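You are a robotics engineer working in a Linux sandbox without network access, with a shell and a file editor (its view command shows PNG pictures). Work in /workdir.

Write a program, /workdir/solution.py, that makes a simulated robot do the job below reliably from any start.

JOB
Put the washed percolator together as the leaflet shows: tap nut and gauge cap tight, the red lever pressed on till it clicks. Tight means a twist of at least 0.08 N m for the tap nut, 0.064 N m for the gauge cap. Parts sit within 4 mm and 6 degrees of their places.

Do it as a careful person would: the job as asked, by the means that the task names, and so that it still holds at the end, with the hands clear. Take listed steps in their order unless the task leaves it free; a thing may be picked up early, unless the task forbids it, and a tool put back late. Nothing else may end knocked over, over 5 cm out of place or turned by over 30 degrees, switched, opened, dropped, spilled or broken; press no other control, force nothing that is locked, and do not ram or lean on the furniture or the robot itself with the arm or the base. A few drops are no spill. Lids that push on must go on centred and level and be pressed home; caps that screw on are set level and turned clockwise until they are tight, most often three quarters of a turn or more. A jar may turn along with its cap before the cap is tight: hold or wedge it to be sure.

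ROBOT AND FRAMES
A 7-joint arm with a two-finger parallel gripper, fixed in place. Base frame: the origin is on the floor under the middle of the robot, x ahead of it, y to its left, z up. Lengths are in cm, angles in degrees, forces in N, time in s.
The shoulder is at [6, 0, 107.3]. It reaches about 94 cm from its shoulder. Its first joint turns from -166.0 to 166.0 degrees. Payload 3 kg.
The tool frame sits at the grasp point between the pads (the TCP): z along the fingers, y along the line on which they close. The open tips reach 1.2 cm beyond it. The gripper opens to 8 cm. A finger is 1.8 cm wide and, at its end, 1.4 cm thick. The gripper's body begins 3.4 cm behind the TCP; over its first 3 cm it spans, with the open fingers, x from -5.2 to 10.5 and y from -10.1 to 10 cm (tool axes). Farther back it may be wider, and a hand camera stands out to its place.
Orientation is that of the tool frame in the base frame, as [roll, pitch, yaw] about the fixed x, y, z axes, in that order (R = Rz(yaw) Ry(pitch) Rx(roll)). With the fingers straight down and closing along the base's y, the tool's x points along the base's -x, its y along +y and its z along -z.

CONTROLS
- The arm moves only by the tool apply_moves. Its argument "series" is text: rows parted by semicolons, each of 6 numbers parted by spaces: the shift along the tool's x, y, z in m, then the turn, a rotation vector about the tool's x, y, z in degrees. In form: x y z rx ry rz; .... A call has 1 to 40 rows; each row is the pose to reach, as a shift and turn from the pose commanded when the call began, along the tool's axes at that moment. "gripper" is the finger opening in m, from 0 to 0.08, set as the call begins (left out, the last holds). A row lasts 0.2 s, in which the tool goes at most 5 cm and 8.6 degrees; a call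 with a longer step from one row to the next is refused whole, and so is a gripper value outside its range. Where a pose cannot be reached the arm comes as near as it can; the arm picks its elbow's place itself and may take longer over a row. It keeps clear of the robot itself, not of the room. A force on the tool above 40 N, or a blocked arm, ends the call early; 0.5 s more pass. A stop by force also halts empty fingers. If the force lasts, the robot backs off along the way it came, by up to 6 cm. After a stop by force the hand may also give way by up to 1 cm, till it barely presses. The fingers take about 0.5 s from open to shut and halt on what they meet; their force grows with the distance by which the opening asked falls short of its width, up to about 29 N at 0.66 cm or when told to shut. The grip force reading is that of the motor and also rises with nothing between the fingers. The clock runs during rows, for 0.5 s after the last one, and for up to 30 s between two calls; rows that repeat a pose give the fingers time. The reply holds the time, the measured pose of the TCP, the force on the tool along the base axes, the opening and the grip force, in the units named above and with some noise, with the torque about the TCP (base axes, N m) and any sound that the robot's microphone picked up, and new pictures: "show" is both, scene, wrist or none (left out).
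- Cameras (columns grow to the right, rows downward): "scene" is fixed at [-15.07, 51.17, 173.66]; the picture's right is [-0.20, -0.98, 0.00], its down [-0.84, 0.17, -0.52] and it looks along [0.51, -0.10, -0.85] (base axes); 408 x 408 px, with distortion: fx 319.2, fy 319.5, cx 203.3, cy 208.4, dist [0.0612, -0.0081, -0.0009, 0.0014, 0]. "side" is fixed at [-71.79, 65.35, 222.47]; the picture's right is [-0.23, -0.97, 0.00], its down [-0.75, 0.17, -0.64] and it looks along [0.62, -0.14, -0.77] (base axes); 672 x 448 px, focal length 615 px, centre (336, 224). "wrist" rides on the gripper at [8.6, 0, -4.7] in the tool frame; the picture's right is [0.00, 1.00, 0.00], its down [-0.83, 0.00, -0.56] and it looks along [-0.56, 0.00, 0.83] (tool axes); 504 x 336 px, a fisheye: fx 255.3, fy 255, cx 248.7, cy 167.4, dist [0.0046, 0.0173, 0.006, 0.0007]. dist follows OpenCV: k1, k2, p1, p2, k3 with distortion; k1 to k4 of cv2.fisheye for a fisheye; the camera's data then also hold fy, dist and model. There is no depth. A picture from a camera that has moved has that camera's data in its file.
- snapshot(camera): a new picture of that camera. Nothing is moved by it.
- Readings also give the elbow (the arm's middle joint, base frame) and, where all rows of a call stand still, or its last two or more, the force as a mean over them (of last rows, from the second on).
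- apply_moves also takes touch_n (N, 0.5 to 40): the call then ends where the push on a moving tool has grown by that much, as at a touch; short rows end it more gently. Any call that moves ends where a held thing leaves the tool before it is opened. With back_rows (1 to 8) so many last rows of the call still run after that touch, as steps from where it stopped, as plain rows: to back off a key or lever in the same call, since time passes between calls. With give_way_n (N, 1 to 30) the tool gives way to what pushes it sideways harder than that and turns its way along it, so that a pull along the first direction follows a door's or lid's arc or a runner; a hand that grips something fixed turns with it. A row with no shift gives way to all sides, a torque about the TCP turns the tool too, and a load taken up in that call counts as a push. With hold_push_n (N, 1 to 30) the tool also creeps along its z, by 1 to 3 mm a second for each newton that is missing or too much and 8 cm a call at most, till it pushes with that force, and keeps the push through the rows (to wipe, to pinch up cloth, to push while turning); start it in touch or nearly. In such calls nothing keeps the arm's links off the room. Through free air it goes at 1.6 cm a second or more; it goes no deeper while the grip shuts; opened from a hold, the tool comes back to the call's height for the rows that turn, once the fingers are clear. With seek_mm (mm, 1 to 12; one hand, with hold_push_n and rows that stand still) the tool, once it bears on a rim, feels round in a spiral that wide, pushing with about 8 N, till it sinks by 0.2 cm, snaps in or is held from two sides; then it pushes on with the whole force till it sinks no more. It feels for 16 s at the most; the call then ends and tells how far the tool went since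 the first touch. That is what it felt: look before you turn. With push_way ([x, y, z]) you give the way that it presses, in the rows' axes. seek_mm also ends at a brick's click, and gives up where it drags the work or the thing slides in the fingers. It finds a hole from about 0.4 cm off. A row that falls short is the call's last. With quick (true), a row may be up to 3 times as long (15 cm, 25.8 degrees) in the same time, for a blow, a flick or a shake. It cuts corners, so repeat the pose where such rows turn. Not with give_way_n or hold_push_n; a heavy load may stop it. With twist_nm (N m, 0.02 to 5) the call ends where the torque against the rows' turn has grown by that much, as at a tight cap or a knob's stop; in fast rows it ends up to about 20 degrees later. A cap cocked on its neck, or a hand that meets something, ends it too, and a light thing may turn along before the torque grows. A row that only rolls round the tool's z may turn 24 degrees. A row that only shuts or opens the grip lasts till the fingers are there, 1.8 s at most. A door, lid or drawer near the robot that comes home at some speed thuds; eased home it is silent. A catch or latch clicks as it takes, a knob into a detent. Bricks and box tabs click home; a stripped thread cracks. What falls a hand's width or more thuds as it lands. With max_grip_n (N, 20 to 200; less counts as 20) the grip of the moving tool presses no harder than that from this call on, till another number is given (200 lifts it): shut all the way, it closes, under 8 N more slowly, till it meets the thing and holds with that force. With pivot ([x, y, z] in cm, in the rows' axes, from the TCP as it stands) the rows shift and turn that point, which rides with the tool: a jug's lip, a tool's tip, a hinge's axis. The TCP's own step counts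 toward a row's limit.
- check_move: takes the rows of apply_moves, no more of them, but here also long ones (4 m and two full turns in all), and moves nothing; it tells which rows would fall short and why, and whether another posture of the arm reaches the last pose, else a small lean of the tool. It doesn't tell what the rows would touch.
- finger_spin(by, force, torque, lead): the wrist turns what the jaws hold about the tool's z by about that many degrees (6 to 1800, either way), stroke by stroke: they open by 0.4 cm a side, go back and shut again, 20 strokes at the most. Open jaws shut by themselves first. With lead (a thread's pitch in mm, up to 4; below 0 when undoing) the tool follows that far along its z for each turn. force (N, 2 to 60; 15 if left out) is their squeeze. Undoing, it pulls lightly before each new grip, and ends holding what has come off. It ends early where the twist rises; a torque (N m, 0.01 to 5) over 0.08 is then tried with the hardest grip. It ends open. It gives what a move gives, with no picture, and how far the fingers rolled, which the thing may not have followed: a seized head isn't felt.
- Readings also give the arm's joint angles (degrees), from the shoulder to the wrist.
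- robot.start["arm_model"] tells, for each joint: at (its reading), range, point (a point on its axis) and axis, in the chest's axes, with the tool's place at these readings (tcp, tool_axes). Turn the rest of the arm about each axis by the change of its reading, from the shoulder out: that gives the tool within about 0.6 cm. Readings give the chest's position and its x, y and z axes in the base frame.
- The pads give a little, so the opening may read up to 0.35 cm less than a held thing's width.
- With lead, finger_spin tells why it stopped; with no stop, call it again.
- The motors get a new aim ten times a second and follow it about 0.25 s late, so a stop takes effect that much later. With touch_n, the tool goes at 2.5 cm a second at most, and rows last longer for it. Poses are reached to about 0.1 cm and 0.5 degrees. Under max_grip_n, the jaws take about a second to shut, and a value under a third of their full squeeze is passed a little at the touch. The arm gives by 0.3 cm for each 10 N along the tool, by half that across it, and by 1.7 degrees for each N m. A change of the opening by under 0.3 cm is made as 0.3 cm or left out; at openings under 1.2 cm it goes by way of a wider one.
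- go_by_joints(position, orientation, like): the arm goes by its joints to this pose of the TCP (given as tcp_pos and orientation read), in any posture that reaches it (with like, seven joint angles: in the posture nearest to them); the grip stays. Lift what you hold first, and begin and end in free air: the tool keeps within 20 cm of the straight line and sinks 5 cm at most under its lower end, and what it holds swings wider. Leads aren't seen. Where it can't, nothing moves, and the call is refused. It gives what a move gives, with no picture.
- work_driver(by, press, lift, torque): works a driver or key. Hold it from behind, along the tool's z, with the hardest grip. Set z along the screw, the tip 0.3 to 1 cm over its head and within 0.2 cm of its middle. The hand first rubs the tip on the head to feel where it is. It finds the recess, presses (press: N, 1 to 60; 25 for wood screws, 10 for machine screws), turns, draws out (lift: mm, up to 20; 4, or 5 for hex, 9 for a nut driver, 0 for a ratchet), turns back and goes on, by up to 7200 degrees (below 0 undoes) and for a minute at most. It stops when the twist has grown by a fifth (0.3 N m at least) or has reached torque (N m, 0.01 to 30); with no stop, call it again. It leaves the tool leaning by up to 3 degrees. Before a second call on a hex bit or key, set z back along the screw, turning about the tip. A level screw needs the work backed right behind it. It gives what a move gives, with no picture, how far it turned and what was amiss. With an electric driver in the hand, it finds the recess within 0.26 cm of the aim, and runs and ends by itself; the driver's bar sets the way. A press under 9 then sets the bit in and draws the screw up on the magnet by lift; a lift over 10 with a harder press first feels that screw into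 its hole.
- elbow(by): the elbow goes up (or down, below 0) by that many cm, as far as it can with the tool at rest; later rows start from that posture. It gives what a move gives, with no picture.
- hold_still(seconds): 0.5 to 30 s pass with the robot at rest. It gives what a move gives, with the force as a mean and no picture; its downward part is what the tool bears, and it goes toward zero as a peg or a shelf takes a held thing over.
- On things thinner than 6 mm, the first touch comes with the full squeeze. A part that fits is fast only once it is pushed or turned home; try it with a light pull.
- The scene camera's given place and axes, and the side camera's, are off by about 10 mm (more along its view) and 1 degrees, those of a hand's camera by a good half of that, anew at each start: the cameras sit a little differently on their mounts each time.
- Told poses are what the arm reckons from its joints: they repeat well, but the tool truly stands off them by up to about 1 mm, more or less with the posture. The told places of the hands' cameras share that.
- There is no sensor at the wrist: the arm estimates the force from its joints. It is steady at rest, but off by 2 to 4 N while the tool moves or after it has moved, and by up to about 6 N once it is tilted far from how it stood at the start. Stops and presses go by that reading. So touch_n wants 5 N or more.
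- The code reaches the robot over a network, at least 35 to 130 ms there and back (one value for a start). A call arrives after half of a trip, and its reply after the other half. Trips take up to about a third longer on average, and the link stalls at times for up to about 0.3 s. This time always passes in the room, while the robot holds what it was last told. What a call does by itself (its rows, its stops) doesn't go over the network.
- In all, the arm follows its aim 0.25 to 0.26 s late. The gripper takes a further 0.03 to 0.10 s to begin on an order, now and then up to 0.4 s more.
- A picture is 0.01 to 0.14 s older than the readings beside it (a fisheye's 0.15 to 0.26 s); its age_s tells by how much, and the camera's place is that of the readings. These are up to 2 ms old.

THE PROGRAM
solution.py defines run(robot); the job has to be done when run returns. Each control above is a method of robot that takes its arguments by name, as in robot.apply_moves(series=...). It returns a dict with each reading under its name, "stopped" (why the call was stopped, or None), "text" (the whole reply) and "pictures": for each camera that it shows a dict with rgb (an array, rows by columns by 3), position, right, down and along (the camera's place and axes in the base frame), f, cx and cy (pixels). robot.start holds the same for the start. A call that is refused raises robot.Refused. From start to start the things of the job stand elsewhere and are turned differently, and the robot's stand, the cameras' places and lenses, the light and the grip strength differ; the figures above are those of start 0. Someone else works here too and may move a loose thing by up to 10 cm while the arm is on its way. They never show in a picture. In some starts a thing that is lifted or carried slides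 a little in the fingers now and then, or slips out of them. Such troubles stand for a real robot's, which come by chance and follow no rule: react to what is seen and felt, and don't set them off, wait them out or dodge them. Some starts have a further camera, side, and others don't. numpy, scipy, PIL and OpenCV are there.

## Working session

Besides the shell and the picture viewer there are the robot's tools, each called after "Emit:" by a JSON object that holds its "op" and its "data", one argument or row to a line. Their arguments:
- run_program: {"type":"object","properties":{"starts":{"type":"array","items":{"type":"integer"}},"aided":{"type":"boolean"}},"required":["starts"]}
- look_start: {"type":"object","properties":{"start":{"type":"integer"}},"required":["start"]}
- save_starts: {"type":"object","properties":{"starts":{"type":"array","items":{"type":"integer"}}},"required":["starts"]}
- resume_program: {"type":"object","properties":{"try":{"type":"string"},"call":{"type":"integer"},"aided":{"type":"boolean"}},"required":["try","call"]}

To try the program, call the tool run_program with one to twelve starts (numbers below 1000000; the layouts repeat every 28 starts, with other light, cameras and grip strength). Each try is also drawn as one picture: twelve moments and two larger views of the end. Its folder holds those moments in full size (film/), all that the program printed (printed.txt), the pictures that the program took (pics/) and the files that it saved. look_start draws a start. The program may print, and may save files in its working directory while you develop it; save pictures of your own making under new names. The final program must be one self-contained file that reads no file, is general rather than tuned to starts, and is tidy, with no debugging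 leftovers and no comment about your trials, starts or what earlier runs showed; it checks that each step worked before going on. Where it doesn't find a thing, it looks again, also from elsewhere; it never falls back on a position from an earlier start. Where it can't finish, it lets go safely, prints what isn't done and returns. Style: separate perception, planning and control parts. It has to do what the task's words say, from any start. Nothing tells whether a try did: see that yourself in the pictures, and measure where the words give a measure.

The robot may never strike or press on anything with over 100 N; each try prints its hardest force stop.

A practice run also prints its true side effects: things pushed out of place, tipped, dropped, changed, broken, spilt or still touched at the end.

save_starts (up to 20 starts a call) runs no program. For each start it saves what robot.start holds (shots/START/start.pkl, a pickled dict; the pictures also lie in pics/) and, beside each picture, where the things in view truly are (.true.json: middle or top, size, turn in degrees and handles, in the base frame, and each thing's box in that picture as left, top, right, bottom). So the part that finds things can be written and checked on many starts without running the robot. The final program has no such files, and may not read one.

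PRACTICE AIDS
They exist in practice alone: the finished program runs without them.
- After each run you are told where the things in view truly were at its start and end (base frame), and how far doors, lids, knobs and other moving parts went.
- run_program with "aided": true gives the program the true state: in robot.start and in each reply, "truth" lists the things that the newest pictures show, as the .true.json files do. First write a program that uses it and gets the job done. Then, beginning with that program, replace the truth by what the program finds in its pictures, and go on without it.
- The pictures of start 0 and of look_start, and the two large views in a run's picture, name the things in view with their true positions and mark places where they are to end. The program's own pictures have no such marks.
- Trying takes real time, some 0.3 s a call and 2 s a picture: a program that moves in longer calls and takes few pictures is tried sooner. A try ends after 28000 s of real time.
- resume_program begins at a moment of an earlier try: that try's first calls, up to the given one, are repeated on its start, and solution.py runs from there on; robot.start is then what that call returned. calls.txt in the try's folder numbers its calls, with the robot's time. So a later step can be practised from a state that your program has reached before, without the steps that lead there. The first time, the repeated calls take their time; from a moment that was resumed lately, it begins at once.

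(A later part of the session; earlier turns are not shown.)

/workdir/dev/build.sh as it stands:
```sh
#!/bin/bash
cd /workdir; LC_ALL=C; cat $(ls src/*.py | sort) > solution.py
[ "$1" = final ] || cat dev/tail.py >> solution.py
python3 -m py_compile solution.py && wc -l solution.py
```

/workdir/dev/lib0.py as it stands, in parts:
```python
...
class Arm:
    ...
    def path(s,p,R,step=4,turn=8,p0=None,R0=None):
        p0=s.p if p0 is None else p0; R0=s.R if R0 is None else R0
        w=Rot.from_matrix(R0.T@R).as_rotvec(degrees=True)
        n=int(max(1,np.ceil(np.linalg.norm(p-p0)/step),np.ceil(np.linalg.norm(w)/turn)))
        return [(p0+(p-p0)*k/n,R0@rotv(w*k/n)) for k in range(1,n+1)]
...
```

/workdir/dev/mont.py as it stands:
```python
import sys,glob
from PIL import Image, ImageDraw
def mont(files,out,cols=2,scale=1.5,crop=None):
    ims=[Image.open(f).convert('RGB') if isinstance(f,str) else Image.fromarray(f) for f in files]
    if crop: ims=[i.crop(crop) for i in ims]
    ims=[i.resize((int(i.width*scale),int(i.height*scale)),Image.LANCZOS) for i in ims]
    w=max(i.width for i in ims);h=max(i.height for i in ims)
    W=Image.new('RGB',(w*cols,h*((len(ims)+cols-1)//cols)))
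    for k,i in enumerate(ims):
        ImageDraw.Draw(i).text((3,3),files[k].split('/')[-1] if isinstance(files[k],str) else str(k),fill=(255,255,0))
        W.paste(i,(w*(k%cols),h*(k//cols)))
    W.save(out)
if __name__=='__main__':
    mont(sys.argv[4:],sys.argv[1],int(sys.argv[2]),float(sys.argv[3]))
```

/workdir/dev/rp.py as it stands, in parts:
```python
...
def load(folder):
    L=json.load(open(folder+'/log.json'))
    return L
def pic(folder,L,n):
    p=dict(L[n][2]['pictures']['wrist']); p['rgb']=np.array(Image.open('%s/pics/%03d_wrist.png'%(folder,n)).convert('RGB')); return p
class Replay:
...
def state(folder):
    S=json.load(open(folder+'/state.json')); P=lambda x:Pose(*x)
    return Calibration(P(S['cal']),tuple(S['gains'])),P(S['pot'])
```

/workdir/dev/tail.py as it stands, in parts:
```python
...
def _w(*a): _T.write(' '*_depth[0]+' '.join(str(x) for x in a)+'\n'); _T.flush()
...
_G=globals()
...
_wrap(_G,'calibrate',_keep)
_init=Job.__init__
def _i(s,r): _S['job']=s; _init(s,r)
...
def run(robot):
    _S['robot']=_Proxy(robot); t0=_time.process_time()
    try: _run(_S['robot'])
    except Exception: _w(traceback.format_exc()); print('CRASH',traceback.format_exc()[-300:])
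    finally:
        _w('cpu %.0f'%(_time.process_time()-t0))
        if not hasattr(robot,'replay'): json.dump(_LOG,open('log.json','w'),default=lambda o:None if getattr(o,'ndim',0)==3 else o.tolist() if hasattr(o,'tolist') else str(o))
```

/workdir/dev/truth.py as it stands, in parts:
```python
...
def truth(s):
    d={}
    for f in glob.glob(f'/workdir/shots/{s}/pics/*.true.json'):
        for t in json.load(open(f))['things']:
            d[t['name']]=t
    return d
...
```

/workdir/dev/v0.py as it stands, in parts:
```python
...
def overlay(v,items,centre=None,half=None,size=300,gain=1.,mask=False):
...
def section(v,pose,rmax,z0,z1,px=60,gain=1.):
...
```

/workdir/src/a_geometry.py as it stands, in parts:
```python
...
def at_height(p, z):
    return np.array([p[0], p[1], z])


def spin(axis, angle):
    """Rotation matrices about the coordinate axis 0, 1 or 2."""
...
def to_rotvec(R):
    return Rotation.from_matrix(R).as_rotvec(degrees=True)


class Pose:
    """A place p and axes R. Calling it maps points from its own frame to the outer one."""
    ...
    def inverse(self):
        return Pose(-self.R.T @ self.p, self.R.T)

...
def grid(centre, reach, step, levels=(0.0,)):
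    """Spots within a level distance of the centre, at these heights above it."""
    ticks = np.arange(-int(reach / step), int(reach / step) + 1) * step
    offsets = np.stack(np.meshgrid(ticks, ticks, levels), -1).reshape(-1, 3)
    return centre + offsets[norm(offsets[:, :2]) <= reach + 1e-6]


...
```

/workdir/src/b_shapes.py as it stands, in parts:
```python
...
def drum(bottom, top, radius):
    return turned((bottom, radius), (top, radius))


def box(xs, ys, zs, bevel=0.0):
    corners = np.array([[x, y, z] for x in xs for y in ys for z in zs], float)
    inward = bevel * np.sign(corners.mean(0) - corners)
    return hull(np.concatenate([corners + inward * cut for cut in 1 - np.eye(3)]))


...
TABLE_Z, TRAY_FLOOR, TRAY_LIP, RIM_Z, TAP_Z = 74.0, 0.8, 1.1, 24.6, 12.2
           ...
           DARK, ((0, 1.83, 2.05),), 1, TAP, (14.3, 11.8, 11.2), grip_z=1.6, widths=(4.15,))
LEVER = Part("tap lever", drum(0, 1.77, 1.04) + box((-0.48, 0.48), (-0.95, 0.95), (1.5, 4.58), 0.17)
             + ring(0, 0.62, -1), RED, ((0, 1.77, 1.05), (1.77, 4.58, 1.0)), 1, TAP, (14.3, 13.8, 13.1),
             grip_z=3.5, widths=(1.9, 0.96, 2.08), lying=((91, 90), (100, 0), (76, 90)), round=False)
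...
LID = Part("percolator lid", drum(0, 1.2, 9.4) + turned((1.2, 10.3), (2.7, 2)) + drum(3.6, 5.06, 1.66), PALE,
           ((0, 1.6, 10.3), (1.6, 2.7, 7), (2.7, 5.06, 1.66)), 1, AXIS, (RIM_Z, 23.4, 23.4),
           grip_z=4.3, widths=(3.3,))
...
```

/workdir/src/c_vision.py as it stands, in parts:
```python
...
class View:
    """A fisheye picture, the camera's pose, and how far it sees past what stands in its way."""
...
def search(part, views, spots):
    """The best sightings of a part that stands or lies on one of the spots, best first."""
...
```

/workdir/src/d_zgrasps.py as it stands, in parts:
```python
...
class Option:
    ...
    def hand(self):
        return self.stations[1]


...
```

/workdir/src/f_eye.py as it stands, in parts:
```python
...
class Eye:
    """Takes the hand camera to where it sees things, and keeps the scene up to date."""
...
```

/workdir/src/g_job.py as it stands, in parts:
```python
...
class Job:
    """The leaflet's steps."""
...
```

Emit:
{"op": "run_program", "data": {
  "starts": [1,14,0,3],
  "aided": true
}}

```text
start 1: the program ran to its end; ended at 718 s after 293 calls; force stops 0; side effects: none; picture: runs/018_start1/film.png
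truly, at the start (base frame, cm): percolator middle [48.0, 37.4, 86.3], turned -45.0 degrees; tap plunger middle [9.5, 50.1, 77.2], turned -18.0 degrees; sight tube middle [54.4, 13.4, 83.1], turned -43.0 degrees; pump stem middle [85.6, 34.4, 81.6], turned -139.0 degrees; filter basket middle [68.7, 24.4, 77.3], turned -43.0 degrees; spreader plate middle [66.1, 5.9, 75.8], turned -43.0 degrees; percolator lid middle [27.1, 60.4, 77.4], turned -40.0 degrees; tap nut middle [14.1, 50.4, 75.7], turned -40.0 degrees; tap lever middle [19.4, 46.0, 77.1], turned -40.0 degrees; gauge cap middle [25.2, 42.8, 76.3], turned 89.0 degrees; blue parts tray middle [24.1, 56.7, 74.5], turned -40.0 degrees
truly, at the end (base frame, cm): percolator middle [48.0, 37.3, 86.3], turned -45.0 degrees; tap plunger middle [38.8, 28.0, 85.8], turned 13.0 degrees; sight tube middle [51.1, 26.8, 91.9], turned -27.0 degrees; pump stem middle [51.0, 40.3, 89.6], turned 162.0 degrees; filter basket middle [51.0, 40.3, 91.7], turned -13.0 degrees; spreader plate middle [51.0, 40.3, 95.2], turned 17.0 degrees; percolator lid middle [51.0, 40.4, 100.4], turned -70.0 degrees; tap nut middle [38.7, 28.0, 86.1], turned 45.0 degrees; tap lever middle [38.8, 27.9, 89.5], turned -44.0 degrees; gauge cap middle [51.1, 26.9, 99.2], turned 75.0 degrees

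start 14: the program ran to its end; ended at 762 s after 320 calls; force stops 0; side effects: none; picture: runs/018_start14/film.png
truly, at the start (base frame, cm): percolator middle [59.9, -2.4, 86.3], turned -90.0 degrees; tap plunger middle [43.9, 40.7, 77.3], turned -106.0 degrees; sight tube middle [52.0, -27.2, 83.1], turned -87.0 degrees; pump stem middle [72.0, -44.0, 82.4], turned 98.0 degrees; filter basket middle [69.9, -29.3, 77.3], turned -87.0 degrees; spreader plate middle [55.2, -40.8, 75.8], turned -87.0 degrees; percolator lid middle [63.1, 30.5, 77.4], turned -84.0 degrees; tap nut middle [48.6, 30.9, 75.7], turned 21.0 degrees; tap lever middle [47.5, 25.7, 77.1], turned -84.0 degrees; gauge cap middle [47.9, 18.1, 76.3], turned 157.0 degrees
truly, at the end (base frame, cm): percolator middle [59.9, -2.5, 86.3], turned -90.0 degrees; tap plunger middle [46.7, -2.6, 85.8], turned -89.0 degrees; sight tube middle [54.8, -12.1, 91.9], turned -72.0 degrees; pump stem middle [64.2, -2.4, 89.6], turned -142.0 degrees; filter basket middle [64.1, -2.4, 91.7], turned -27.0 degrees; spreader plate middle [64.2, -2.3, 95.2], turned 1.0 degrees; percolator lid middle [64.1, -2.4, 100.4], turned -99.0 degrees; tap nut middle [46.7, -2.6, 86.1], turned 16.0 degrees; tap lever middle [46.7, -2.6, 89.4], turned -89.0 degrees; gauge cap middle [54.7, -12.1, 99.2], turned 130.0 degrees

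start 0: the program ran to its end; ended at 839 s after 362 calls; force stops 0; side effects: none; picture: runs/018_start0/film.png
truly, at the start (base frame, cm): percolator middle [48.0, 37.4, 86.3], turned -45.0 degrees; tap plunger middle [5.5, 53.4, 77.2], turned -120.0 degrees; sight tube middle [55.0, 12.6, 83.1], turned -44.0 degrees; pump stem middle [88.4, 32.8, 81.6], turned 115.0 degrees; filter basket middle [69.5, 23.3, 77.3], turned -44.0 degrees; spreader plate middle [66.6, 4.9, 75.8], turned -44.0 degrees; percolator lid middle [26.9, 60.1, 77.4], turned -40.0 degrees; tap nut middle [12.2, 52.9, 75.7], turned -81.0 degrees; tap lever middle [20.3, 47.2, 75.8], turned 4.0 degrees; gauge cap middle [23.3, 44.1, 76.3], turned -27.0 degrees
truly, at the end (base frame, cm): percolator middle [48.0, 37.4, 86.3], turned -45.0 degrees; tap plunger middle [38.8, 28.0, 85.8], turned -105.0 degrees; sight tube middle [51.2, 26.9, 91.9], turned 17.0 degrees; pump stem middle [51.1, 40.5, 89.6], turned 111.0 degrees; filter basket middle [51.1, 40.5, 91.7], turned 1.0 degrees; spreader plate middle [51.0, 40.5, 95.2], turned 16.0 degrees; percolator lid middle [51.0, 40.5, 100.4], turned -71.0 degrees; tap nut middle [38.8, 28.0, 86.1], turned 3.0 degrees; tap lever middle [38.8, 28.0, 89.4], turned -45.0 degrees; gauge cap middle [51.1, 26.9, 99.2], turned -39.0 degrees

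start 3: the program ran to its end; ended at 864 s after 355 calls; force stops 0; side effects: none; picture: runs/018_start3/film.png
truly, at the start (base frame, cm): percolator middle [52.4, 2.1, 86.3], turned -90.0 degrees; tap plunger middle [36.7, 38.5, 76.4], turned -156.0 degrees; sight tube middle [45.4, -24.2, 83.1], turned -80.0 degrees; pump stem middle [67.9, -39.4, 82.4], turned 97.0 degrees; filter basket middle [63.5, -24.1, 77.3], turned -80.0 degrees; spreader plate middle [50.2, -37.3, 75.8], turned -80.0 degrees; percolator lid middle [58.0, 36.4, 77.5], turned 84.0 degrees; tap nut middle [42.2, 33.7, 75.7], turned -75.0 degrees; tap lever middle [35.5, 44.9, 74.9], turned -179.0 degrees; gauge cap middle [41.2, 24.7, 76.3], turned -171.0 degrees; teal parts tray middle [56.7, -30.9, 75.9], turned -80.0 degrees
truly, at the end (base frame, cm): percolator middle [52.3, 2.1, 86.3], turned -91.0 degrees; tap plunger middle [39.1, 2.3, 85.8], turned -138.0 degrees; sight tube middle [46.9, -7.4, 91.9], turned -36.0 degrees; pump stem middle [56.6, 2.0, 89.6], turned -144.0 degrees; filter basket middle [56.5, 2.1, 91.7], turned -51.0 degrees; spreader plate middle [56.5, 2.1, 95.2], turned 9.0 degrees; percolator lid middle [56.5, 2.1, 100.4], turned 145.0 degrees; tap nut middle [39.1, 2.3, 86.1], turned 8.0 degrees; tap lever middle [39.1, 2.3, 89.4], turned 88.0 degrees; gauge cap middle [46.9, -7.4, 99.2], turned -109.0 degrees
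```

```bash
cd /workdir && cat > dev/tf.sh <<'E'
#!/bin/bash
# tf.sh folder [from-pattern] [to-pattern]
awk -v a="${2:-attempt}" -v b="${3:-ZZZ}" '$0~a{p=1} p&&$0~b{exit} p' $1/trace.txt | grep -v 'finger by=44.*w[0-9.]* *$' | grep -v '> aim\|> insert\|> pick\|= confirm' | sed 's/apply_ //; s/ force=15 torque=0.12 lead=3//; s/the twist at the wrist rose to the torque asked for/TWIST/; s/touch_n/t/; s/gripper/g/; s/^ *//' | cut -c1-150
E
chmod +x dev/tf.sh; ls runs/018_start0; dev/tf.sh runs/018_start0 'attempt tap lever' 'attempt sight'; dev/tf.sh runs/018_start0 'attempt pump'
```

```text
calls.txt
film
film.png
pics
printed.txt
solution.py
state.json
trace.txt
> attempt tap lever #109
= search tap lever 2v q0.79 [18.70 -28.01 1.95] t90.8 y139 truth [17.0 -26.5] z0.7 t91
= plan_transfer none
> rearrange tap lever #113
= tray_spots 8
= plan_transfer none
= plan_transfer 0.1 [18.04 -27.43 2.34] t180.0 y179 2.0 [18.79 -35.66 2.25] t180.0 y179
#118 328s g=0.0388 [15.61 -31.20 27.16] F [3 0 -1] w3.85 
#121 333s t=8 [17.97 -27.42 2.32] F [1 1 1] w3.85 
#122 334s g=0 [17.96 -27.42 2.32] F [1 1 0] w2.02 
= sight_held q0.68 [0.89 0.04 0.32] lean -90.9 side 0.0 was [0.91 -0.00 0.37] lean -90.9 side 0.0
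#126 344s t=8 [18.78 -35.73 2.29] F [2 -0 1] w2.02 
#127 345s g=0.0362 [18.78 -35.73 2.29] F [2 -0 1] w3.62 
= search tap lever 2v q0.86 [19.03 -34.91 1.94] t90.5 y-106 truth [18.4 -37.1] z0.7 t91
= plan_transfer none
> rearrange tap lever #132
= tray_spots 7
= plan_transfer 1.4 [18.04 -38.27 2.54] t132.0 y74 1.6 [16.82 -26.86 4.29] t137.5 y-105
#137 362s g=0.0388 [15.52 -31.22 27.17] F [2 1 -1] w3.92 
#143 372s t=8 [18.12 -38.30 2.59] F [-0 0 1] w3.92 
#144 373s g=0 [18.12 -38.29 2.58] F [0 -0 1] w0.95 
= sight_held q0.70 [1.84 0.03 3.03] lean -42.4 side -0.0 was [1.85 0.00 3.03] lean -42.5 side 0.0
#148 382s go_by_ [16.77 -26.87 11.33] F [1 2 -2] w0.95 
#150 386s t=8 [16.82 -26.87 4.35] F [2 1 1] w0.95 
#151 387s g=0.0255 [16.82 -26.87 4.35] F [2 1 0] w2.56 
= search tap lever 2v q0.82 [16.63 -27.59 0.92] t0.2 y164 truth [16.6 -27.5] z0.8 t0
= plan_transfer 0.6 [16.64 -27.58 4.42] t180.0 y179 0.3 [17.47 -0.00 17.30] t180.0 y179
#157 396s g=0.0388 [17.42 -27.38 12.02] F [2 1 -2] w3.85 
#161 402s t=8 [16.63 -27.62 4.34] F [1 1 1] w3.85 
#162 403s g=0 [16.63 -27.62 4.39] F [1 0 0] w1.96 
= sight_held q0.59 [-0.01 0.02 3.45] lean 0.3 side -0.1 was [0.02 -0.00 3.42] lean -0.1 side 0.0
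= sight_held q0.91 [-0.19 0.02 3.57] lean 3.2 side -0.1 was [-0.01 0.02 3.45] lean 0.3 side -0.1
= seat_shift [0.02 -0.04 0.00]
#171 415s t=8 [17.48 0.02 17.76] F [1 0 0] w1.96 TOUCH
> press tap lever #171
#172 418s t=30 [17.32 0.05 16.47] F [1 2 14] w1.96  heard: snap
#173 420s g=0.0356 [17.23 0.08 16.63] F [3 -0 -2] w3.56 
= follow_pot [-0.02 0.02 0.00] t0.0 y0
= search_seat tap lever 2v q0.84 [17.53 -0.02 13.19] t0.3 y-180 truth [17.5 0.0] z13.1 t0
> attempt pump stem #234
= search pump stem 2v q0.66 [-20.82 31.82 0.10] t0.1 y135 truth [-20.9 32.0] z0.0 t0
= plan_transfer 5.4 [-20.82 31.81 14.50] t150.0 y165 2.3 [0.00 -0.00 23.10] t150.0 y165
#239 611s g=0.028 [-17.36 25.46 19.64] F [1 -1 -0] w2.83 
#241 619s go_by_ [-18.59 31.16 19.64] F [1 -1 -1] w2.83 
#247 626s t=8 [-20.85 31.93 14.61] F [2 -2 0] w2.83 
#248 627s g=0 [-20.85 31.93 14.60] F [2 -2 0] w0.92 
= sight_held q0.74 [-7.36 -0.02 12.55] lean 30.5 side 0.2 was [-7.27 0.00 12.56] lean 30.1 side 0.0
= sight_held q0.84 [-7.44 -0.02 12.64] lean 30.9 side 0.2 was [-7.36 -0.02 12.55] lean 30.5 side 0.2
#257 644s t=8 [0.08 -0.11 23.43] F [2 -4 1] w0.94 
#258 645s g=0.0254 [0.07 -0.11 23.43] F [2 -2 1] w2.54 
= follow_pot [0.02 0.01 -0.00] t0.0 y-0
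= search_seat pump stem 2v q0.73 [-0.07 -0.02 7.92] t0.1 y166 truth [-0.1 0.1] z8.0 t0
> attempt filter basket #263
= search filter basket 2v q0.80 [-0.91 25.05 0.85] t0.4 y135 truth [-0.9 25.2] z0.8 t0
= plan_transfer 3.1 [-0.89 25.08 5.65] t165.0 y-75 2.1 [-0.05 -0.03 22.20] t165.0 y-30
#268 671s g=0.036 [-0.56 25.09 16.95] F [1 1 -1] w3.64 
#274 679s t=8 [-0.91 25.09 5.61] F [1 -0 0] w3.64 
#275 680s g=0 [-0.89 25.10 5.63] F [0 0 4] w1.73 
= sight_held q0.71 [-1.24 0.10 4.68] lean 13.9 side -0.1 was [-1.24 0.00 4.62] lean 14.7 side 0.0
= sight_held q0.66 [-1.23 0.08 4.68] lean 13.8 side -0.1 was [-1.24 0.10 4.68] lean 13.9 side -0.1
#284 697s t=8 [0.02 -0.04 21.96] F [-1 0 1] w1.73 
#285 698s g=0.0333 [0.01 -0.05 21.96] F [-0 0 2] w3.31 
= follow_pot [0.01 -0.08 0.00] t0.0 y0
= search_seat filter basket 2v q0.90 [-0.08 0.01 15.20] t0.7 y150 truth [-0.1 0.1] z15.2 t0
> attempt spreader plate #290
= search spreader plate 2v q0.90 [14.19 36.16 0.81] t0.3 y135 truth [14.2 36.2] z0.8 t0
= plan_transfer 0.3 [14.19 36.17 2.61] t180.0 y170 0.6 [-0.05 -0.03 22.00] t180.0 y170
#295 719s g=0.0395 [15.19 32.42 15.08] F [2 -2 -2] w3.92 
#299 726s t=8 [14.23 36.29 2.62] F [2 1 3] w3.92 
#300 727s g=0 [14.22 36.29 2.62] F [1 -1 2] w2.11 
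= sight_held q0.78 [0.09 0.05 1.80] lean -0.6 side 0.1 was [0.11 -0.00 1.81] lean -0.4 side 0.0
= sight_held q0.73 [0.11 0.08 1.79] lean -0.6 side 0.1 was [0.09 0.05 1.80] lean -0.6 side 0.1
#308 743s t=8 [0.01 0.11 22.02] F [2 0 1] w2.11 
#309 744s g=0.0371 [0.00 0.10 22.01] F [1 -1 1] w3.71 
= follow_pot [-0.01 0.04 0.00] t0.0 y0
= search_seat spreader plate 2v q0.90 [-0.01 -0.01 20.22] t0.4 y-165 truth [-0.0 0.0] z20.2 t0
> attempt percolator lid #314
= search percolator lid 2v q0.86 [2.99 -30.90 0.85] t0.1 y135 truth [3.0 -30.9] z0.8 t0
= plan_transfer 0.4 [2.98 -30.90 5.15] t180.0 y176 0.5 [0.00 -0.00 27.70] t180.0 y176
#319 765s g=0.051 [8.56 -31.97 19.44] F [3 -0 -0] w5.09 
#325 774s t=8 [2.93 -30.91 5.12] F [0 0 1] w5.09 
#326 775s g=0 [2.95 -30.90 5.12] F [0 0 1] w3.33 
= sight_held q0.76 [0.08 0.03 4.32] lean -0.5 side 0.0 was [0.09 -0.00 4.32] lean -0.4 side 0.0
#329 779s [2.92 -30.89 16.09] F [1 2 0] w0.00 stopped in row 3: the held thing left the tool; the commanded pose is 
!! aim a part slipped out of the fingers
!! attempt a part slipped out of the fingers
> recover  #329
#330 780s g=0.01 [2.91 -30.89 16.11] F [1 2 0] w1.01 
> attempt percolator lid #331
= search percolator lid 2v q0.89 [2.69 -31.04 0.76] t0.2 y135 truth [2.7 -31.0] z0.8 t0
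= search percolator lid 2v q0.88 [2.70 -31.07 0.77] t0.1 y135 truth [2.7 -31.0] z0.8 t0
= plan_transfer 0.4 [2.71 -31.07 5.07] t180.0 y176 0.5 [0.00 -0.00 27.70] t180.0 y176
#340 801s g=0.051 [8.29 -32.24 19.41] F [3 -0 -2] w5.11 
#346 810s t=8 [2.60 -31.00 5.03] F [2 -1 1] w5.11 
#347 812s g=0 [2.59 -31.00 5.03] F [1 -1 1] w3.31 
= sight_held q0.77 [0.05 0.07 4.26] lean -0.1 side -0.2 was [0.06 0.00 4.26] lean -0.0 side 0.0
= sight_held q0.72 [0.06 0.07 4.28] lean -0.1 side -0.1 was [0.05 0.07 4.26] lean -0.1 side -0.2
#355 826s t=8 [0.06 0.09 27.94] F [1 -1 2] w3.31 
> press percolator lid #355
#356 828s t=30 [0.01 0.02 27.79] F [2 -1 -0] w3.33 TOUCH
#357 829s g=0.0493 [0.09 0.09 27.80] F [2 0 -0] w4.91 
= follow_pot none
= search_seat percolator lid 2v q0.87 [-0.02 -0.04 23.70] t0.1 y75 truth [-0.0 0.0] z23.7 t0
cpu 70
```

```bash
cd /workdir && grep -n '!!\|heard\|REFUSED\|cpu' runs/018_*/trace.txt | cut -c1-170; grep -h 'search_seat\|follow_pot' runs/018_start{1,3,14}/trace.txt | cut -c4-120 | paste - - | sed 's/follow_pot//; s/search_seat//'
```

```text
runs/018_start0/trace.txt:108:  #172 418s apply_ touch_n=30 [17.32 0.05 16.47] F [1 2 14] w1.96  heard: snap
runs/018_start0/trace.txt:211:  !! aim a part slipped out of the fingers
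runs/018_start0/trace.txt:212: !! attempt a part slipped out of the fingers
runs/018_start0/trace.txt:234:cpu 70
runs/018_start1/trace.txt:188:cpu 57
runs/018_start14/trace.txt:81:  #135 352s apply_ touch_n=30 [17.45 0.00 16.49] F [-1 2 16] w1.96  heard: snap
runs/018_start14/trace.txt:165:  #259 653s apply_ [9.69 38.39 18.18] F [0 2 0] w0.00 stopped in row 5: the held thing left the tool; the commanded pose is  heard: thud
runs/018_start14/trace.txt:166:  !! aim a part slipped out of the fingers
runs/018_start14/trace.txt:167: !! attempt a part slipped out of the fingers
runs/018_start14/trace.txt:205:cpu 57
runs/018_start3/trace.txt:108:  #181 466s apply_ touch_n=30 [17.38 0.02 16.60] F [0 0 12] w1.97  heard: snap
runs/018_start3/trace.txt:219:cpu 65
 [-0.05 -0.06 0.00] t0.0 y0	 tap plunger 2v q0.85 [17.46 0.03 9.44] t0.1 y150 truth [17.6 -0.0] z9.4 t0
 [0.14 0.02 -0.00] t0.0 y0	 tap nut 2v q0.64 [17.46 -0.03 11.24] t0.6 y-158 truth [17.5 0.0] z11.2 t0
 [0.01 -0.01 0.00] t0.0 y0	 tap lever 2v q0.86 [17.50 -0.02 13.32] t0.6 y-180 truth [17.6 0.0] z13.2 t0
 [0.02 0.09 -0.00] t0.0 y-0	 sight tube 2v q0.67 [9.57 9.49 9.55] t0.1 y165 truth [9.7 9.5] z9.6 t0
 [0.07 0.02 -0.00] t0.0 y-0	 gauge cap 2v q0.72 [9.52 9.45 23.62] t0.4 y90 truth [9.6 9.5] z23.6 t0
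 [-0.02 -0.03 0.00] t0.0 y-0	 pump stem 2v q0.76 [0.04 0.07 8.06] t0.3 y105 truth [0.1 0.0] z8.0 t0
 none	 filter basket 2v q0.91 [0.07 -0.00 15.24] t0.5 y150 truth [0.1 0.0] z15.2 t0
 none	 spreader plate 2v q0.89 [0.06 0.03 20.25] t0.5 y-165 truth [0.1 0.0] z20.2 t0
 none	 percolator lid 2v q0.90 [-0.03 -0.03 23.69] t0.1 y75 truth [0.0 -0.0] z23.7 t0
 [-0.01 -0.03 0.00] t0.0 y-0	 tap plunger 2v q0.82 [17.52 0.03 9.49] t0.3 y-120 truth [17.6 0.1] z9.4 t0
 [0.05 0.07 0.00] t0.0 y0	 tap nut 2v q0.71 [17.48 -0.03 11.23] t0.5 y-68 truth [17.5 0.0] z11.2 t0
 [-0.01 -0.06 -0.00] t0.0 y0	 tap lever 2v q0.81 [17.55 -0.05 13.26] t0.2 y178 truth [17.5 0.1] z13.1 t0
 [0.03 0.06 -0.00] t0.0 y-0	 sight tube 2v q0.56 [9.41 9.56 9.62] t0.6 y-165 truth [9.6 9.6] z9.6 t0
 [0.13 0.09 -0.00] t0.0 y-1	 gauge cap 2v q0.75 [9.56 9.46 23.63] t0.4 y-90 truth [9.6 9.6] z23.6 t0
 [-0.01 -0.02 0.00] t0.0 y0	 pump stem 2v q0.76 [0.02 0.03 8.00] t0.3 y-90 truth [0.1 0.1] z8.0 t0
 [-0.00 -0.05 0.00] t0.0 y0	 filter basket 2v q0.86 [0.06 0.00 15.26] t0.7 y-135 truth [0.1 0.1] z15.2 t0
 [0.01 0.02 0.00] t0.0 y0	 spreader plate 2v q0.85 [0.03 0.01 20.28] t0.6 y-135 truth [0.1 0.1] z20.2 t0
 none	 percolator lid 2v q0.84 [0.05 -0.01 23.68] t0.3 y-91 truth [0.1 0.1] z23.7 t0
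 [-0.01 0.02 0.00] t0.0 y-0	 tap plunger 2v q0.83 [17.48 -0.08 9.37] t0.3 y-119 truth [17.4 -0.1] z9.4 t0
 [0.08 0.01 0.00] t0.0 y0	 tap nut 2v q0.63 [17.46 -0.04 11.20] t0.2 y-158 truth [17.4 0.0] z11.2 t0
 [-0.00 -0.01 0.00] t0.0 y0	 tap lever 2v q0.76 [17.55 -0.05 13.22] t0.5 y-175 truth [17.4 0.0] z13.1 t0
 [0.04 -0.01 -0.00] t0.0 y0	 sight tube 2v q0.61 [9.33 9.64 9.60] t0.5 y165 truth [9.4 9.6] z9.6 t0
 [0.00 0.03 0.00] t0.0 y-0	 gauge cap 2v q0.72 [9.46 9.55 23.61] t0.6 y165 truth [9.5 9.6] z23.6 t0
 [-0.03 0.02 -0.00] t0.0 y0	 pump stem 2v q0.74 [-0.01 0.01 7.97] t0.3 y-90 truth [-0.1 0.0] z8.0 t0
 [0.01 -0.06 0.00] t0.0 y0	 filter basket 2v q0.89 [0.05 0.05 15.23] t0.7 y-136 truth [0.0 0.1] z15.2 t0
 [0.01 -0.00 0.00] t0.0 y-0	 spreader plate 2v q0.89 [0.01 -0.02 20.22] t0.1 y-135 truth [-0.1 -0.0] z20.2 t0
 none	 percolator lid 2v q0.85 [0.08 0.03 23.67] t0.1 y-180 truth [0.0 0.1] z23.7 t0
```

```bash
cd /workdir && dev/tf.sh runs/018_start1 'attempt tap lever' 'attempt sight'; dev/tf.sh runs/018_start14 'attempt tap lever' 'attempt sight' | tail -9;  dev/tf.sh runs/018_start3 'attempt tap lever' 'attempt sight' | tail -9; grep -h 'sight_held' runs/018_start*/trace.txt | awk '{print $3}' | sort | uniq -c | head -12 | xargs; cat runs/018_start0/printed.txt
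```

```text
> attempt tap lever #109
= search tap lever 2v q0.82 [18.22 -26.50 0.90] t0.1 y-177 truth [18.2 -26.5] z0.8 t0
= plan_transfer 0.1 [18.22 -26.50 4.40] t180.0 y-127 0.2 [17.47 0.00 17.30] t180.0 y-127
#114 322s g=0.0388 [18.27 -27.16 11.48] F [0 1 1] w3.89 
#120 330s t=8 [18.17 -26.56 4.41] F [1 2 0] w3.89 
#121 331s g=0 [18.18 -26.55 4.41] F [1 1 0] w1.96 
= sight_held q0.88 [-0.20 -0.00 3.68] lean 4.1 side 0.0 was [0.08 0.00 3.51] lean -0.2 side 0.0
= sight_held q0.87 [-0.19 -0.01 3.69] lean 4.0 side 0.1 was [-0.20 -0.00 3.68] lean 4.1 side 0.0
= seat_shift [0.00 0.01 0.00]
#130 342s t=8 [17.36 -0.02 17.89] F [-0 2 0] w1.96 TOUCH
> press tap lever #130
#131 345s t=30 [17.18 0.00 16.71] F [-1 2 13] w1.96 
#132 348s g=0.0356 [17.19 0.01 16.87] F [1 1 -0] w3.56 
= follow_pot [0.01 -0.01 0.00] t0.0 y0
= search_seat tap lever 2v q0.86 [17.50 -0.02 13.32] t0.6 y-180 truth [17.6 0.0] z13.2 t0
= sight_held q0.85 [-0.40 0.03 3.82] lean 2.6 side -0.1 was [0.03 0.00 3.47] lean -0.0 side 0.0
= sight_held q0.82 [-0.38 0.03 3.88] lean 2.4 side -0.1 was [-0.40 0.03 3.82] lean 2.6 side -0.1
= seat_shift [0.03 0.03 0.00]
#134 349s t=8 [17.57 -0.02 17.89] F [-2 0 5] w1.96 
> press tap lever #134
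#135 352s t=30 [17.45 0.00 16.49] F [-1 2 16] w1.96  heard: snap
#136 354s g=0.0356 [17.39 0.00 16.71] F [0 1 0] w3.56 
= follow_pot [-0.00 -0.01 0.00] t0.0 y0
= search_seat tap lever 2v q0.76 [17.55 -0.05 13.22] t0.5 y-175 truth [17.4 0.0] z13.1 t0
= sight_held q0.78 [-0.38 0.06 3.74] lean 3.8 side -0.2 was [-0.01 0.00 3.49] lean 0.2 side 0.0
= sight_held q0.75 [-0.32 0.08 3.81] lean 3.2 side -0.2 was [-0.38 0.06 3.74] lean 3.8 side -0.2
= seat_shift [-0.00 0.07 0.00]
#180 463s t=8 [17.50 0.03 17.85] F [-0 0 -1] w1.97 TOUCH
> press tap lever #180
#181 466s t=30 [17.38 0.02 16.60] F [0 0 12] w1.97  heard: snap
#182 468s g=0.0357 [17.30 0.02 16.72] F [-1 1 -1] w3.57 
= follow_pot [-0.01 -0.06 -0.00] t0.0 y0
= search_seat tap lever 2v q0.81 [17.55 -0.05 13.26] t0.2 y178 truth [17.5 0.1] z13.1 t0
1 q0.57 2 q0.59 1 q0.63 2 q0.64 1 q0.65 3 q0.66 2 q0.68 5 q0.69 6 q0.70 2 q0.71 4 q0.72 1 q0.73
```

```bash
cd /workdir && python3 - <<'E'
f='/workdir/dev/tail.py'; s=open(f).read()
s=s.replace("json.dump(_LOG,open('log.json','w'),","json.dump([(n,{},{k:v for k,v in r.items() if k not in('truth','text','elbow','chest axes','chest position','arm_model','pictures')}|{'text':'heard: snap'*('snap' in r.get('text',''))} if isinstance(r,dict) else r) for n,_,r in _LOG],open('log.json','w'),separators=(',',':'),")
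open(f,'w').write(s)
f='/workdir/dev/rp.py'; s=open(f).read()
s=s.replace("p=dict(L[n][2]['pictures']['wrist']);","p=json.load(open('%s/pics/%03d_wrist.json'%(folder,n)));")
s+='''
TOLD=Pose([8.6,0,-4.7],spin(2,90)@spin(0,-34.0))
def vj(folder,n,w,cal=None):
    cal=cal or state(folder)[0]; p=pic(folder,None,n)
    told=Pose(p['position'],Rotation.from_matrix(np.array([p[k] for k in('right','down','along')]).T).as_matrix())
    return View(p,told@TOLD.inverse(),w,cal)
'''
open(f,'w').write(s)
E
cat > dev/l1.py <<'E'
exec(open('/workdir/dev/rp.py').read())
from mont import mont
print(TOLD.R.T)
ims=[]
for f,n in (('runs/018_start1',123),('runs/018_start0',164),('runs/018_start3',173)):
    print(sorted(int(os.path.basename(x)[:3]) for x in glob.glob(f+'/pics/*wrist.png') if abs(int(os.path.basename(x)[:3])-n)<5))
    v=vj(f,n,1.96); g=Pose([0,0,3.5],spin(0,180))
    ims+=[overlay(v,[],v.hand([0,0,1.5]),3.3,400,1.5),overlay(v,[(LEVER.shape,v.hand@g)],v.hand([0,0,1.5]),3.3,400,1.5)]
mont(ims[::2]+ims[1::2],'view/a.png',3,1)
E
timeout 550 python3 dev/l1.py
```

```text
[[ 0.    1.    0.  ]
 [-0.83  0.   -0.56]
 [-0.56  0.    0.83]]
[]Traceback (most recent call last):
  File "/workdir/dev/l1.py", line 7, in <module>
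    v=vj(f,n,1.96); g=Pose([0,0,3.5],spin(0,180))
  File "<string>", line 35, in vj
  File "<string>", line 10, in pic
FileNotFoundError: [Errno 2] No such file or directory: 'runs/018_start1/pics/123_wrist.json'
```

```bash
cd /workdir && ls runs/018_start1/pics | grep png | xargs; grep -n snapshot runs/018_start1/calls.txt | cut -d: -f2 | cut -d' ' -f1 | xargs
```

```text
000_scene.png 000_side.png 000_wrist.png 004_wrist.png 007_wrist.png 009_wrist.png 012_wrist.png 014_wrist.png 017_wrist.png 019_wrist.png 022_wrist.png 024_wrist.png 027_wrist.png 030_wrist.png 032_wrist.png 035_wrist.png 037_wrist.png 041_wrist.png 050_wrist.png 052_wrist.png 060_wrist.png 063_wrist.png 065_wrist.png 068_wrist.png 071_wrist.png 077_wrist.png 080_wrist.png 137_wrist.png 139_wrist.png 141_wrist.png 143_wrist.png 146_wrist.png 154_wrist.png 156_wrist.png 167_wrist.png 169_wrist.png 171_wrist.png 174_wrist.png 177_wrist.png 184_wrist.png 186_wrist.png 197_wrist.png 200_wrist.png 202_wrist.png 204_wrist.png 207_wrist.png 214_wrist.png 216_wrist.png 228_wrist.png 230_wrist.png 232_wrist.png 235_wrist.png 238_wrist.png 243_wrist.png 245_wrist.png 254_wrist.png 256_wrist.png 258_wrist.png 260_wrist.png 264_wrist.png 271_wrist.png 273_wrist.png 279_wrist.png 282_wrist.png 284_wrist.png 286_wrist.png 289_wrist.png 296_wrist.png 298_wrist.png 305_wrist.png 307_wrist.png 309_wrist.png 311_wrist.png 314_wrist.png 322_wrist.png 324_wrist.png 334_wrist.png 336_wrist.png
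3 5 7 9 11 13 15 17 19 21 23 25 27 29 32 39 41 47 49 51 53 56 61 63 107 109 111 113 116 123 125 135 137 139 141 144 151 153 163 165 167 169 172 178 180 191 193 195 197 200 205 207 215 217 219 221 224 231 233 239 241 243 245 248 255 257 263 265 267 269 272 279 281 291 293
```

```bash
cd /workdir && python3 - <<'E'
f='/workdir/dev/rp.py'; s=open(f).read()
s=s.replace("def pic(folder,L,n):\n","""def snaps(folder): return [int(l.split()[0]) for l in open(folder+'/calls.txt') if 'snapshot' in l]
def pic(folder,L,n):
    n=sorted(int(os.path.basename(x)[:3]) for x in glob.glob(folder+'/pics/*wrist.png'))[1:][snaps(folder).index(n)]
""")
open(f,'w').write(s)
E
cat > dev/l1.py <<'E'
exec(open('/workdir/dev/rp.py').read())
from mont import mont
ims=[]
for f,n in (('runs/018_start1',123),('runs/018_start0',164),('runs/018_start3',172)):
    n=min(snaps(f),key=lambda k:abs(k-n))
    v=vj(f,n,1.96); g=Pose([0,0,3.5],spin(0,180))
    ims+=[overlay(v,[],v.hand([0,0,1.5]),3.3,400,1.5),overlay(v,[(LEVER.shape,v.hand@g)],v.hand([0,0,1.5]),3.3,400,1.5)]
mont(ims[::2]+ims[1::2],'view/a.png',3,1)
E
timeout 550 python3 dev/l1.py
```

```text
(no output)
```

View /workdir/view/a.png

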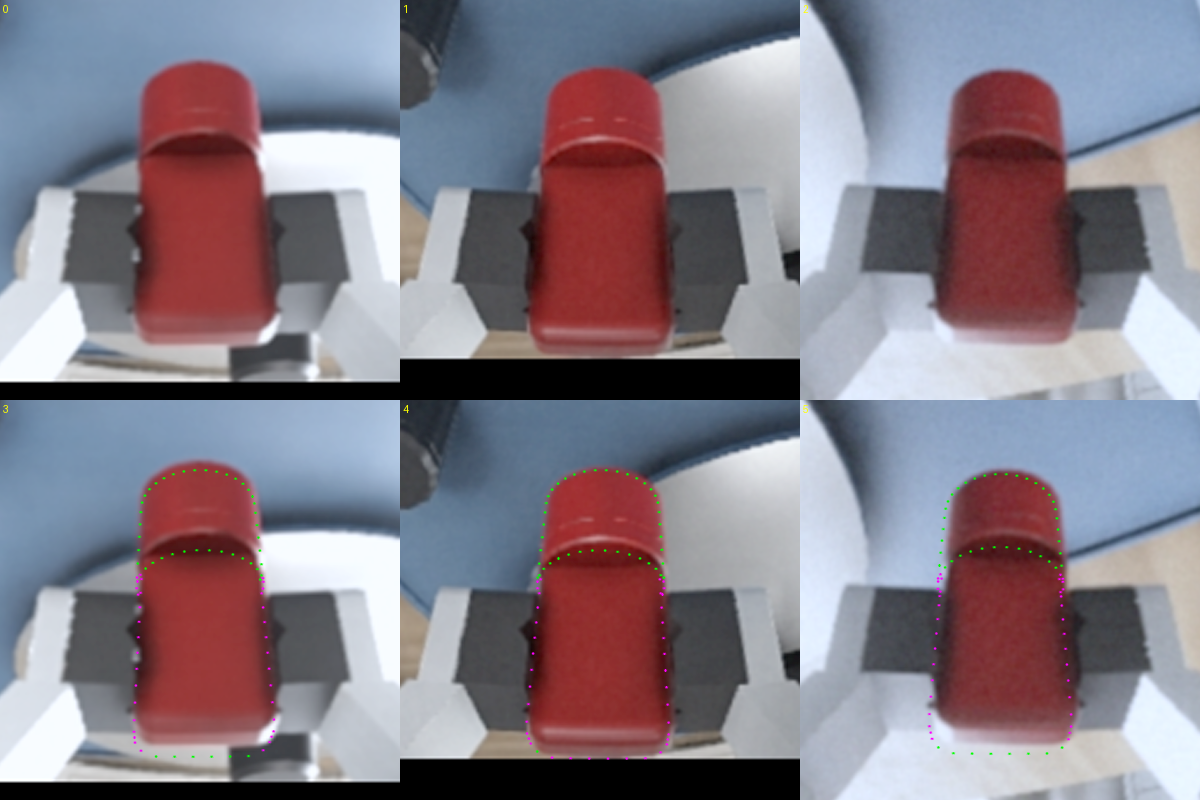

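```bash
cd /workdir && cat > dev/l2.py <<'E'
exec(open('/workdir/dev/rp.py').read())
from mont import mont
ims=[]
for f,ns in (('runs/018_start0',(111,113,129,131)),('runs/018_start3',(109,111))):
    cal,pot=state(f); S=snaps(f); ns=[min(S,key=lambda k:abs(k-n)) for n in ns]
    for k in range(0,len(ns),2):
        vs=[vj(f,n,4,cal) for n in ns[k:k+2]]
        c=vs[0].camera.p+vs[0].camera.axis*15.5
        r=search(LEVER,vs,grid(at_height(c,pot.p[2]),2.5,.2,(0,.8)))
        if not r: print('none',ns); continue
        r=r[0]; print(f,ns,r.quality,r.pose.tilt)
        for v in vs: ims.append(section(v,r.pose,1.6,-.6,5.2,70,1.3))
mont(ims,'view/a.png',6,1)
E
timeout 550 python3 dev/l2.py; python3 -c "
import json
for t in json.load(open('shots/1/pics/000_scene.true.json')):
    print(t['name'],t.get('size'))" 2>&1 | tail -14
```

```text
runs/018_start0 [111, 113, 130, 130] 0.7933627565290282 90.816248483114
runs/018_start0 [111, 113, 130, 130] 0.8713304269026044 90.90309675666317
none [114, 114]
Traceback (most recent call last):
  File "<string>", line 4, in <module>
    print(t['name'],t.get('size'))
          ~^^^^^^^^
TypeError: string indices must be integers, not 'str'
```

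View /workdir/view/a.png

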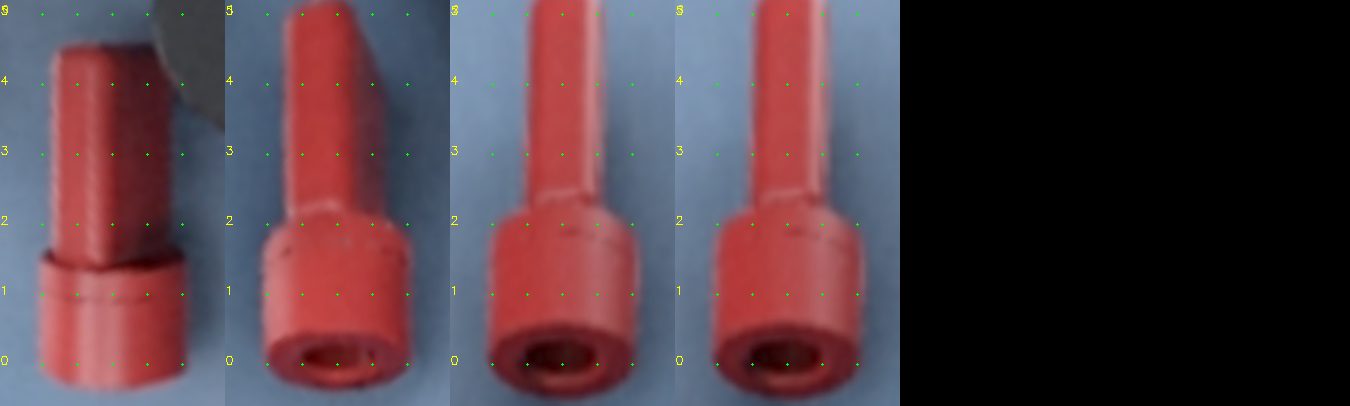

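```bash
cd /workdir && python3 - <<'E'
def sub(f,a,b):
    s=open(f).read(); assert a in s,(f,a); open(f,'w').write(s.replace(a,b,1))
sub('src/b_shapes.py','drum(0, 1.77, 1.04) + box((-0.48, 0.48), (-0.95, 0.95), (1.5, 4.58), 0.17)','drum(0, 1.55, 1.04) + box((-0.48, 0.48), (-0.97, 0.97), (1.3, 4.55), 0.2)')
sub('src/b_shapes.py','((0, 1.77, 1.05), (1.77, 4.58, 1.0))','((0, 1.55, 1.05), (1.55, 4.6, 1.0))')
sub('src/b_shapes.py','(RIM_Z, 23.4, 23.4)','(RIM_Z, 23.7, 23.68)')
sub('dev/tail.py',"_init=Job.__init__","""_SM=[]
_view=Eye.view
def _v(s):
    v=_view(s); v.n=_S['robot'].n; return v
Eye.view=_v
def _P(P): return [P.p.round(3).tolist(),to_rotvec(P.R).round(3).tolist()]
def _sample(name,get):
    f=_G[name]
    def g(part,views,*a):
        r=f(part,views,*a); s=get(r); t=_S['robot'].truth.get(part.name) or {}
        if s: _SM.append(dict(kind=name,part=part.name,ns=[v.n for v in (views if isinstance(views,list) else [views])],pose=_P(s.pose),q=round(float(s.quality),3),was=_P(a[0]) if isinstance(a[0],Pose) else None,pot=_P(_S['job'].scene.pot),fitted={p.name:_P(_S['job'].scene.poses[p]) for p in _S['job'].scene.fitted} if name!='search' else {},truth=[t.get(k) for k in('centre','foot_top_z','tilt')]))
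        return r
    _G[name]=g
_sample('search',lambda r:r and r[0]); _sample('search_seat',lambda r:r); _sample('sight_held',lambda r:r)
_init=Job.__init__""")
sub('dev/tail.py',"        _w('cpu","        if not hasattr(robot,'replay'): json.dump(_SM,open('samples.json','w'),separators=(',',':'))\n        _w('cpu")
E
dev/build.sh
```

```text
1623 solution.py
```

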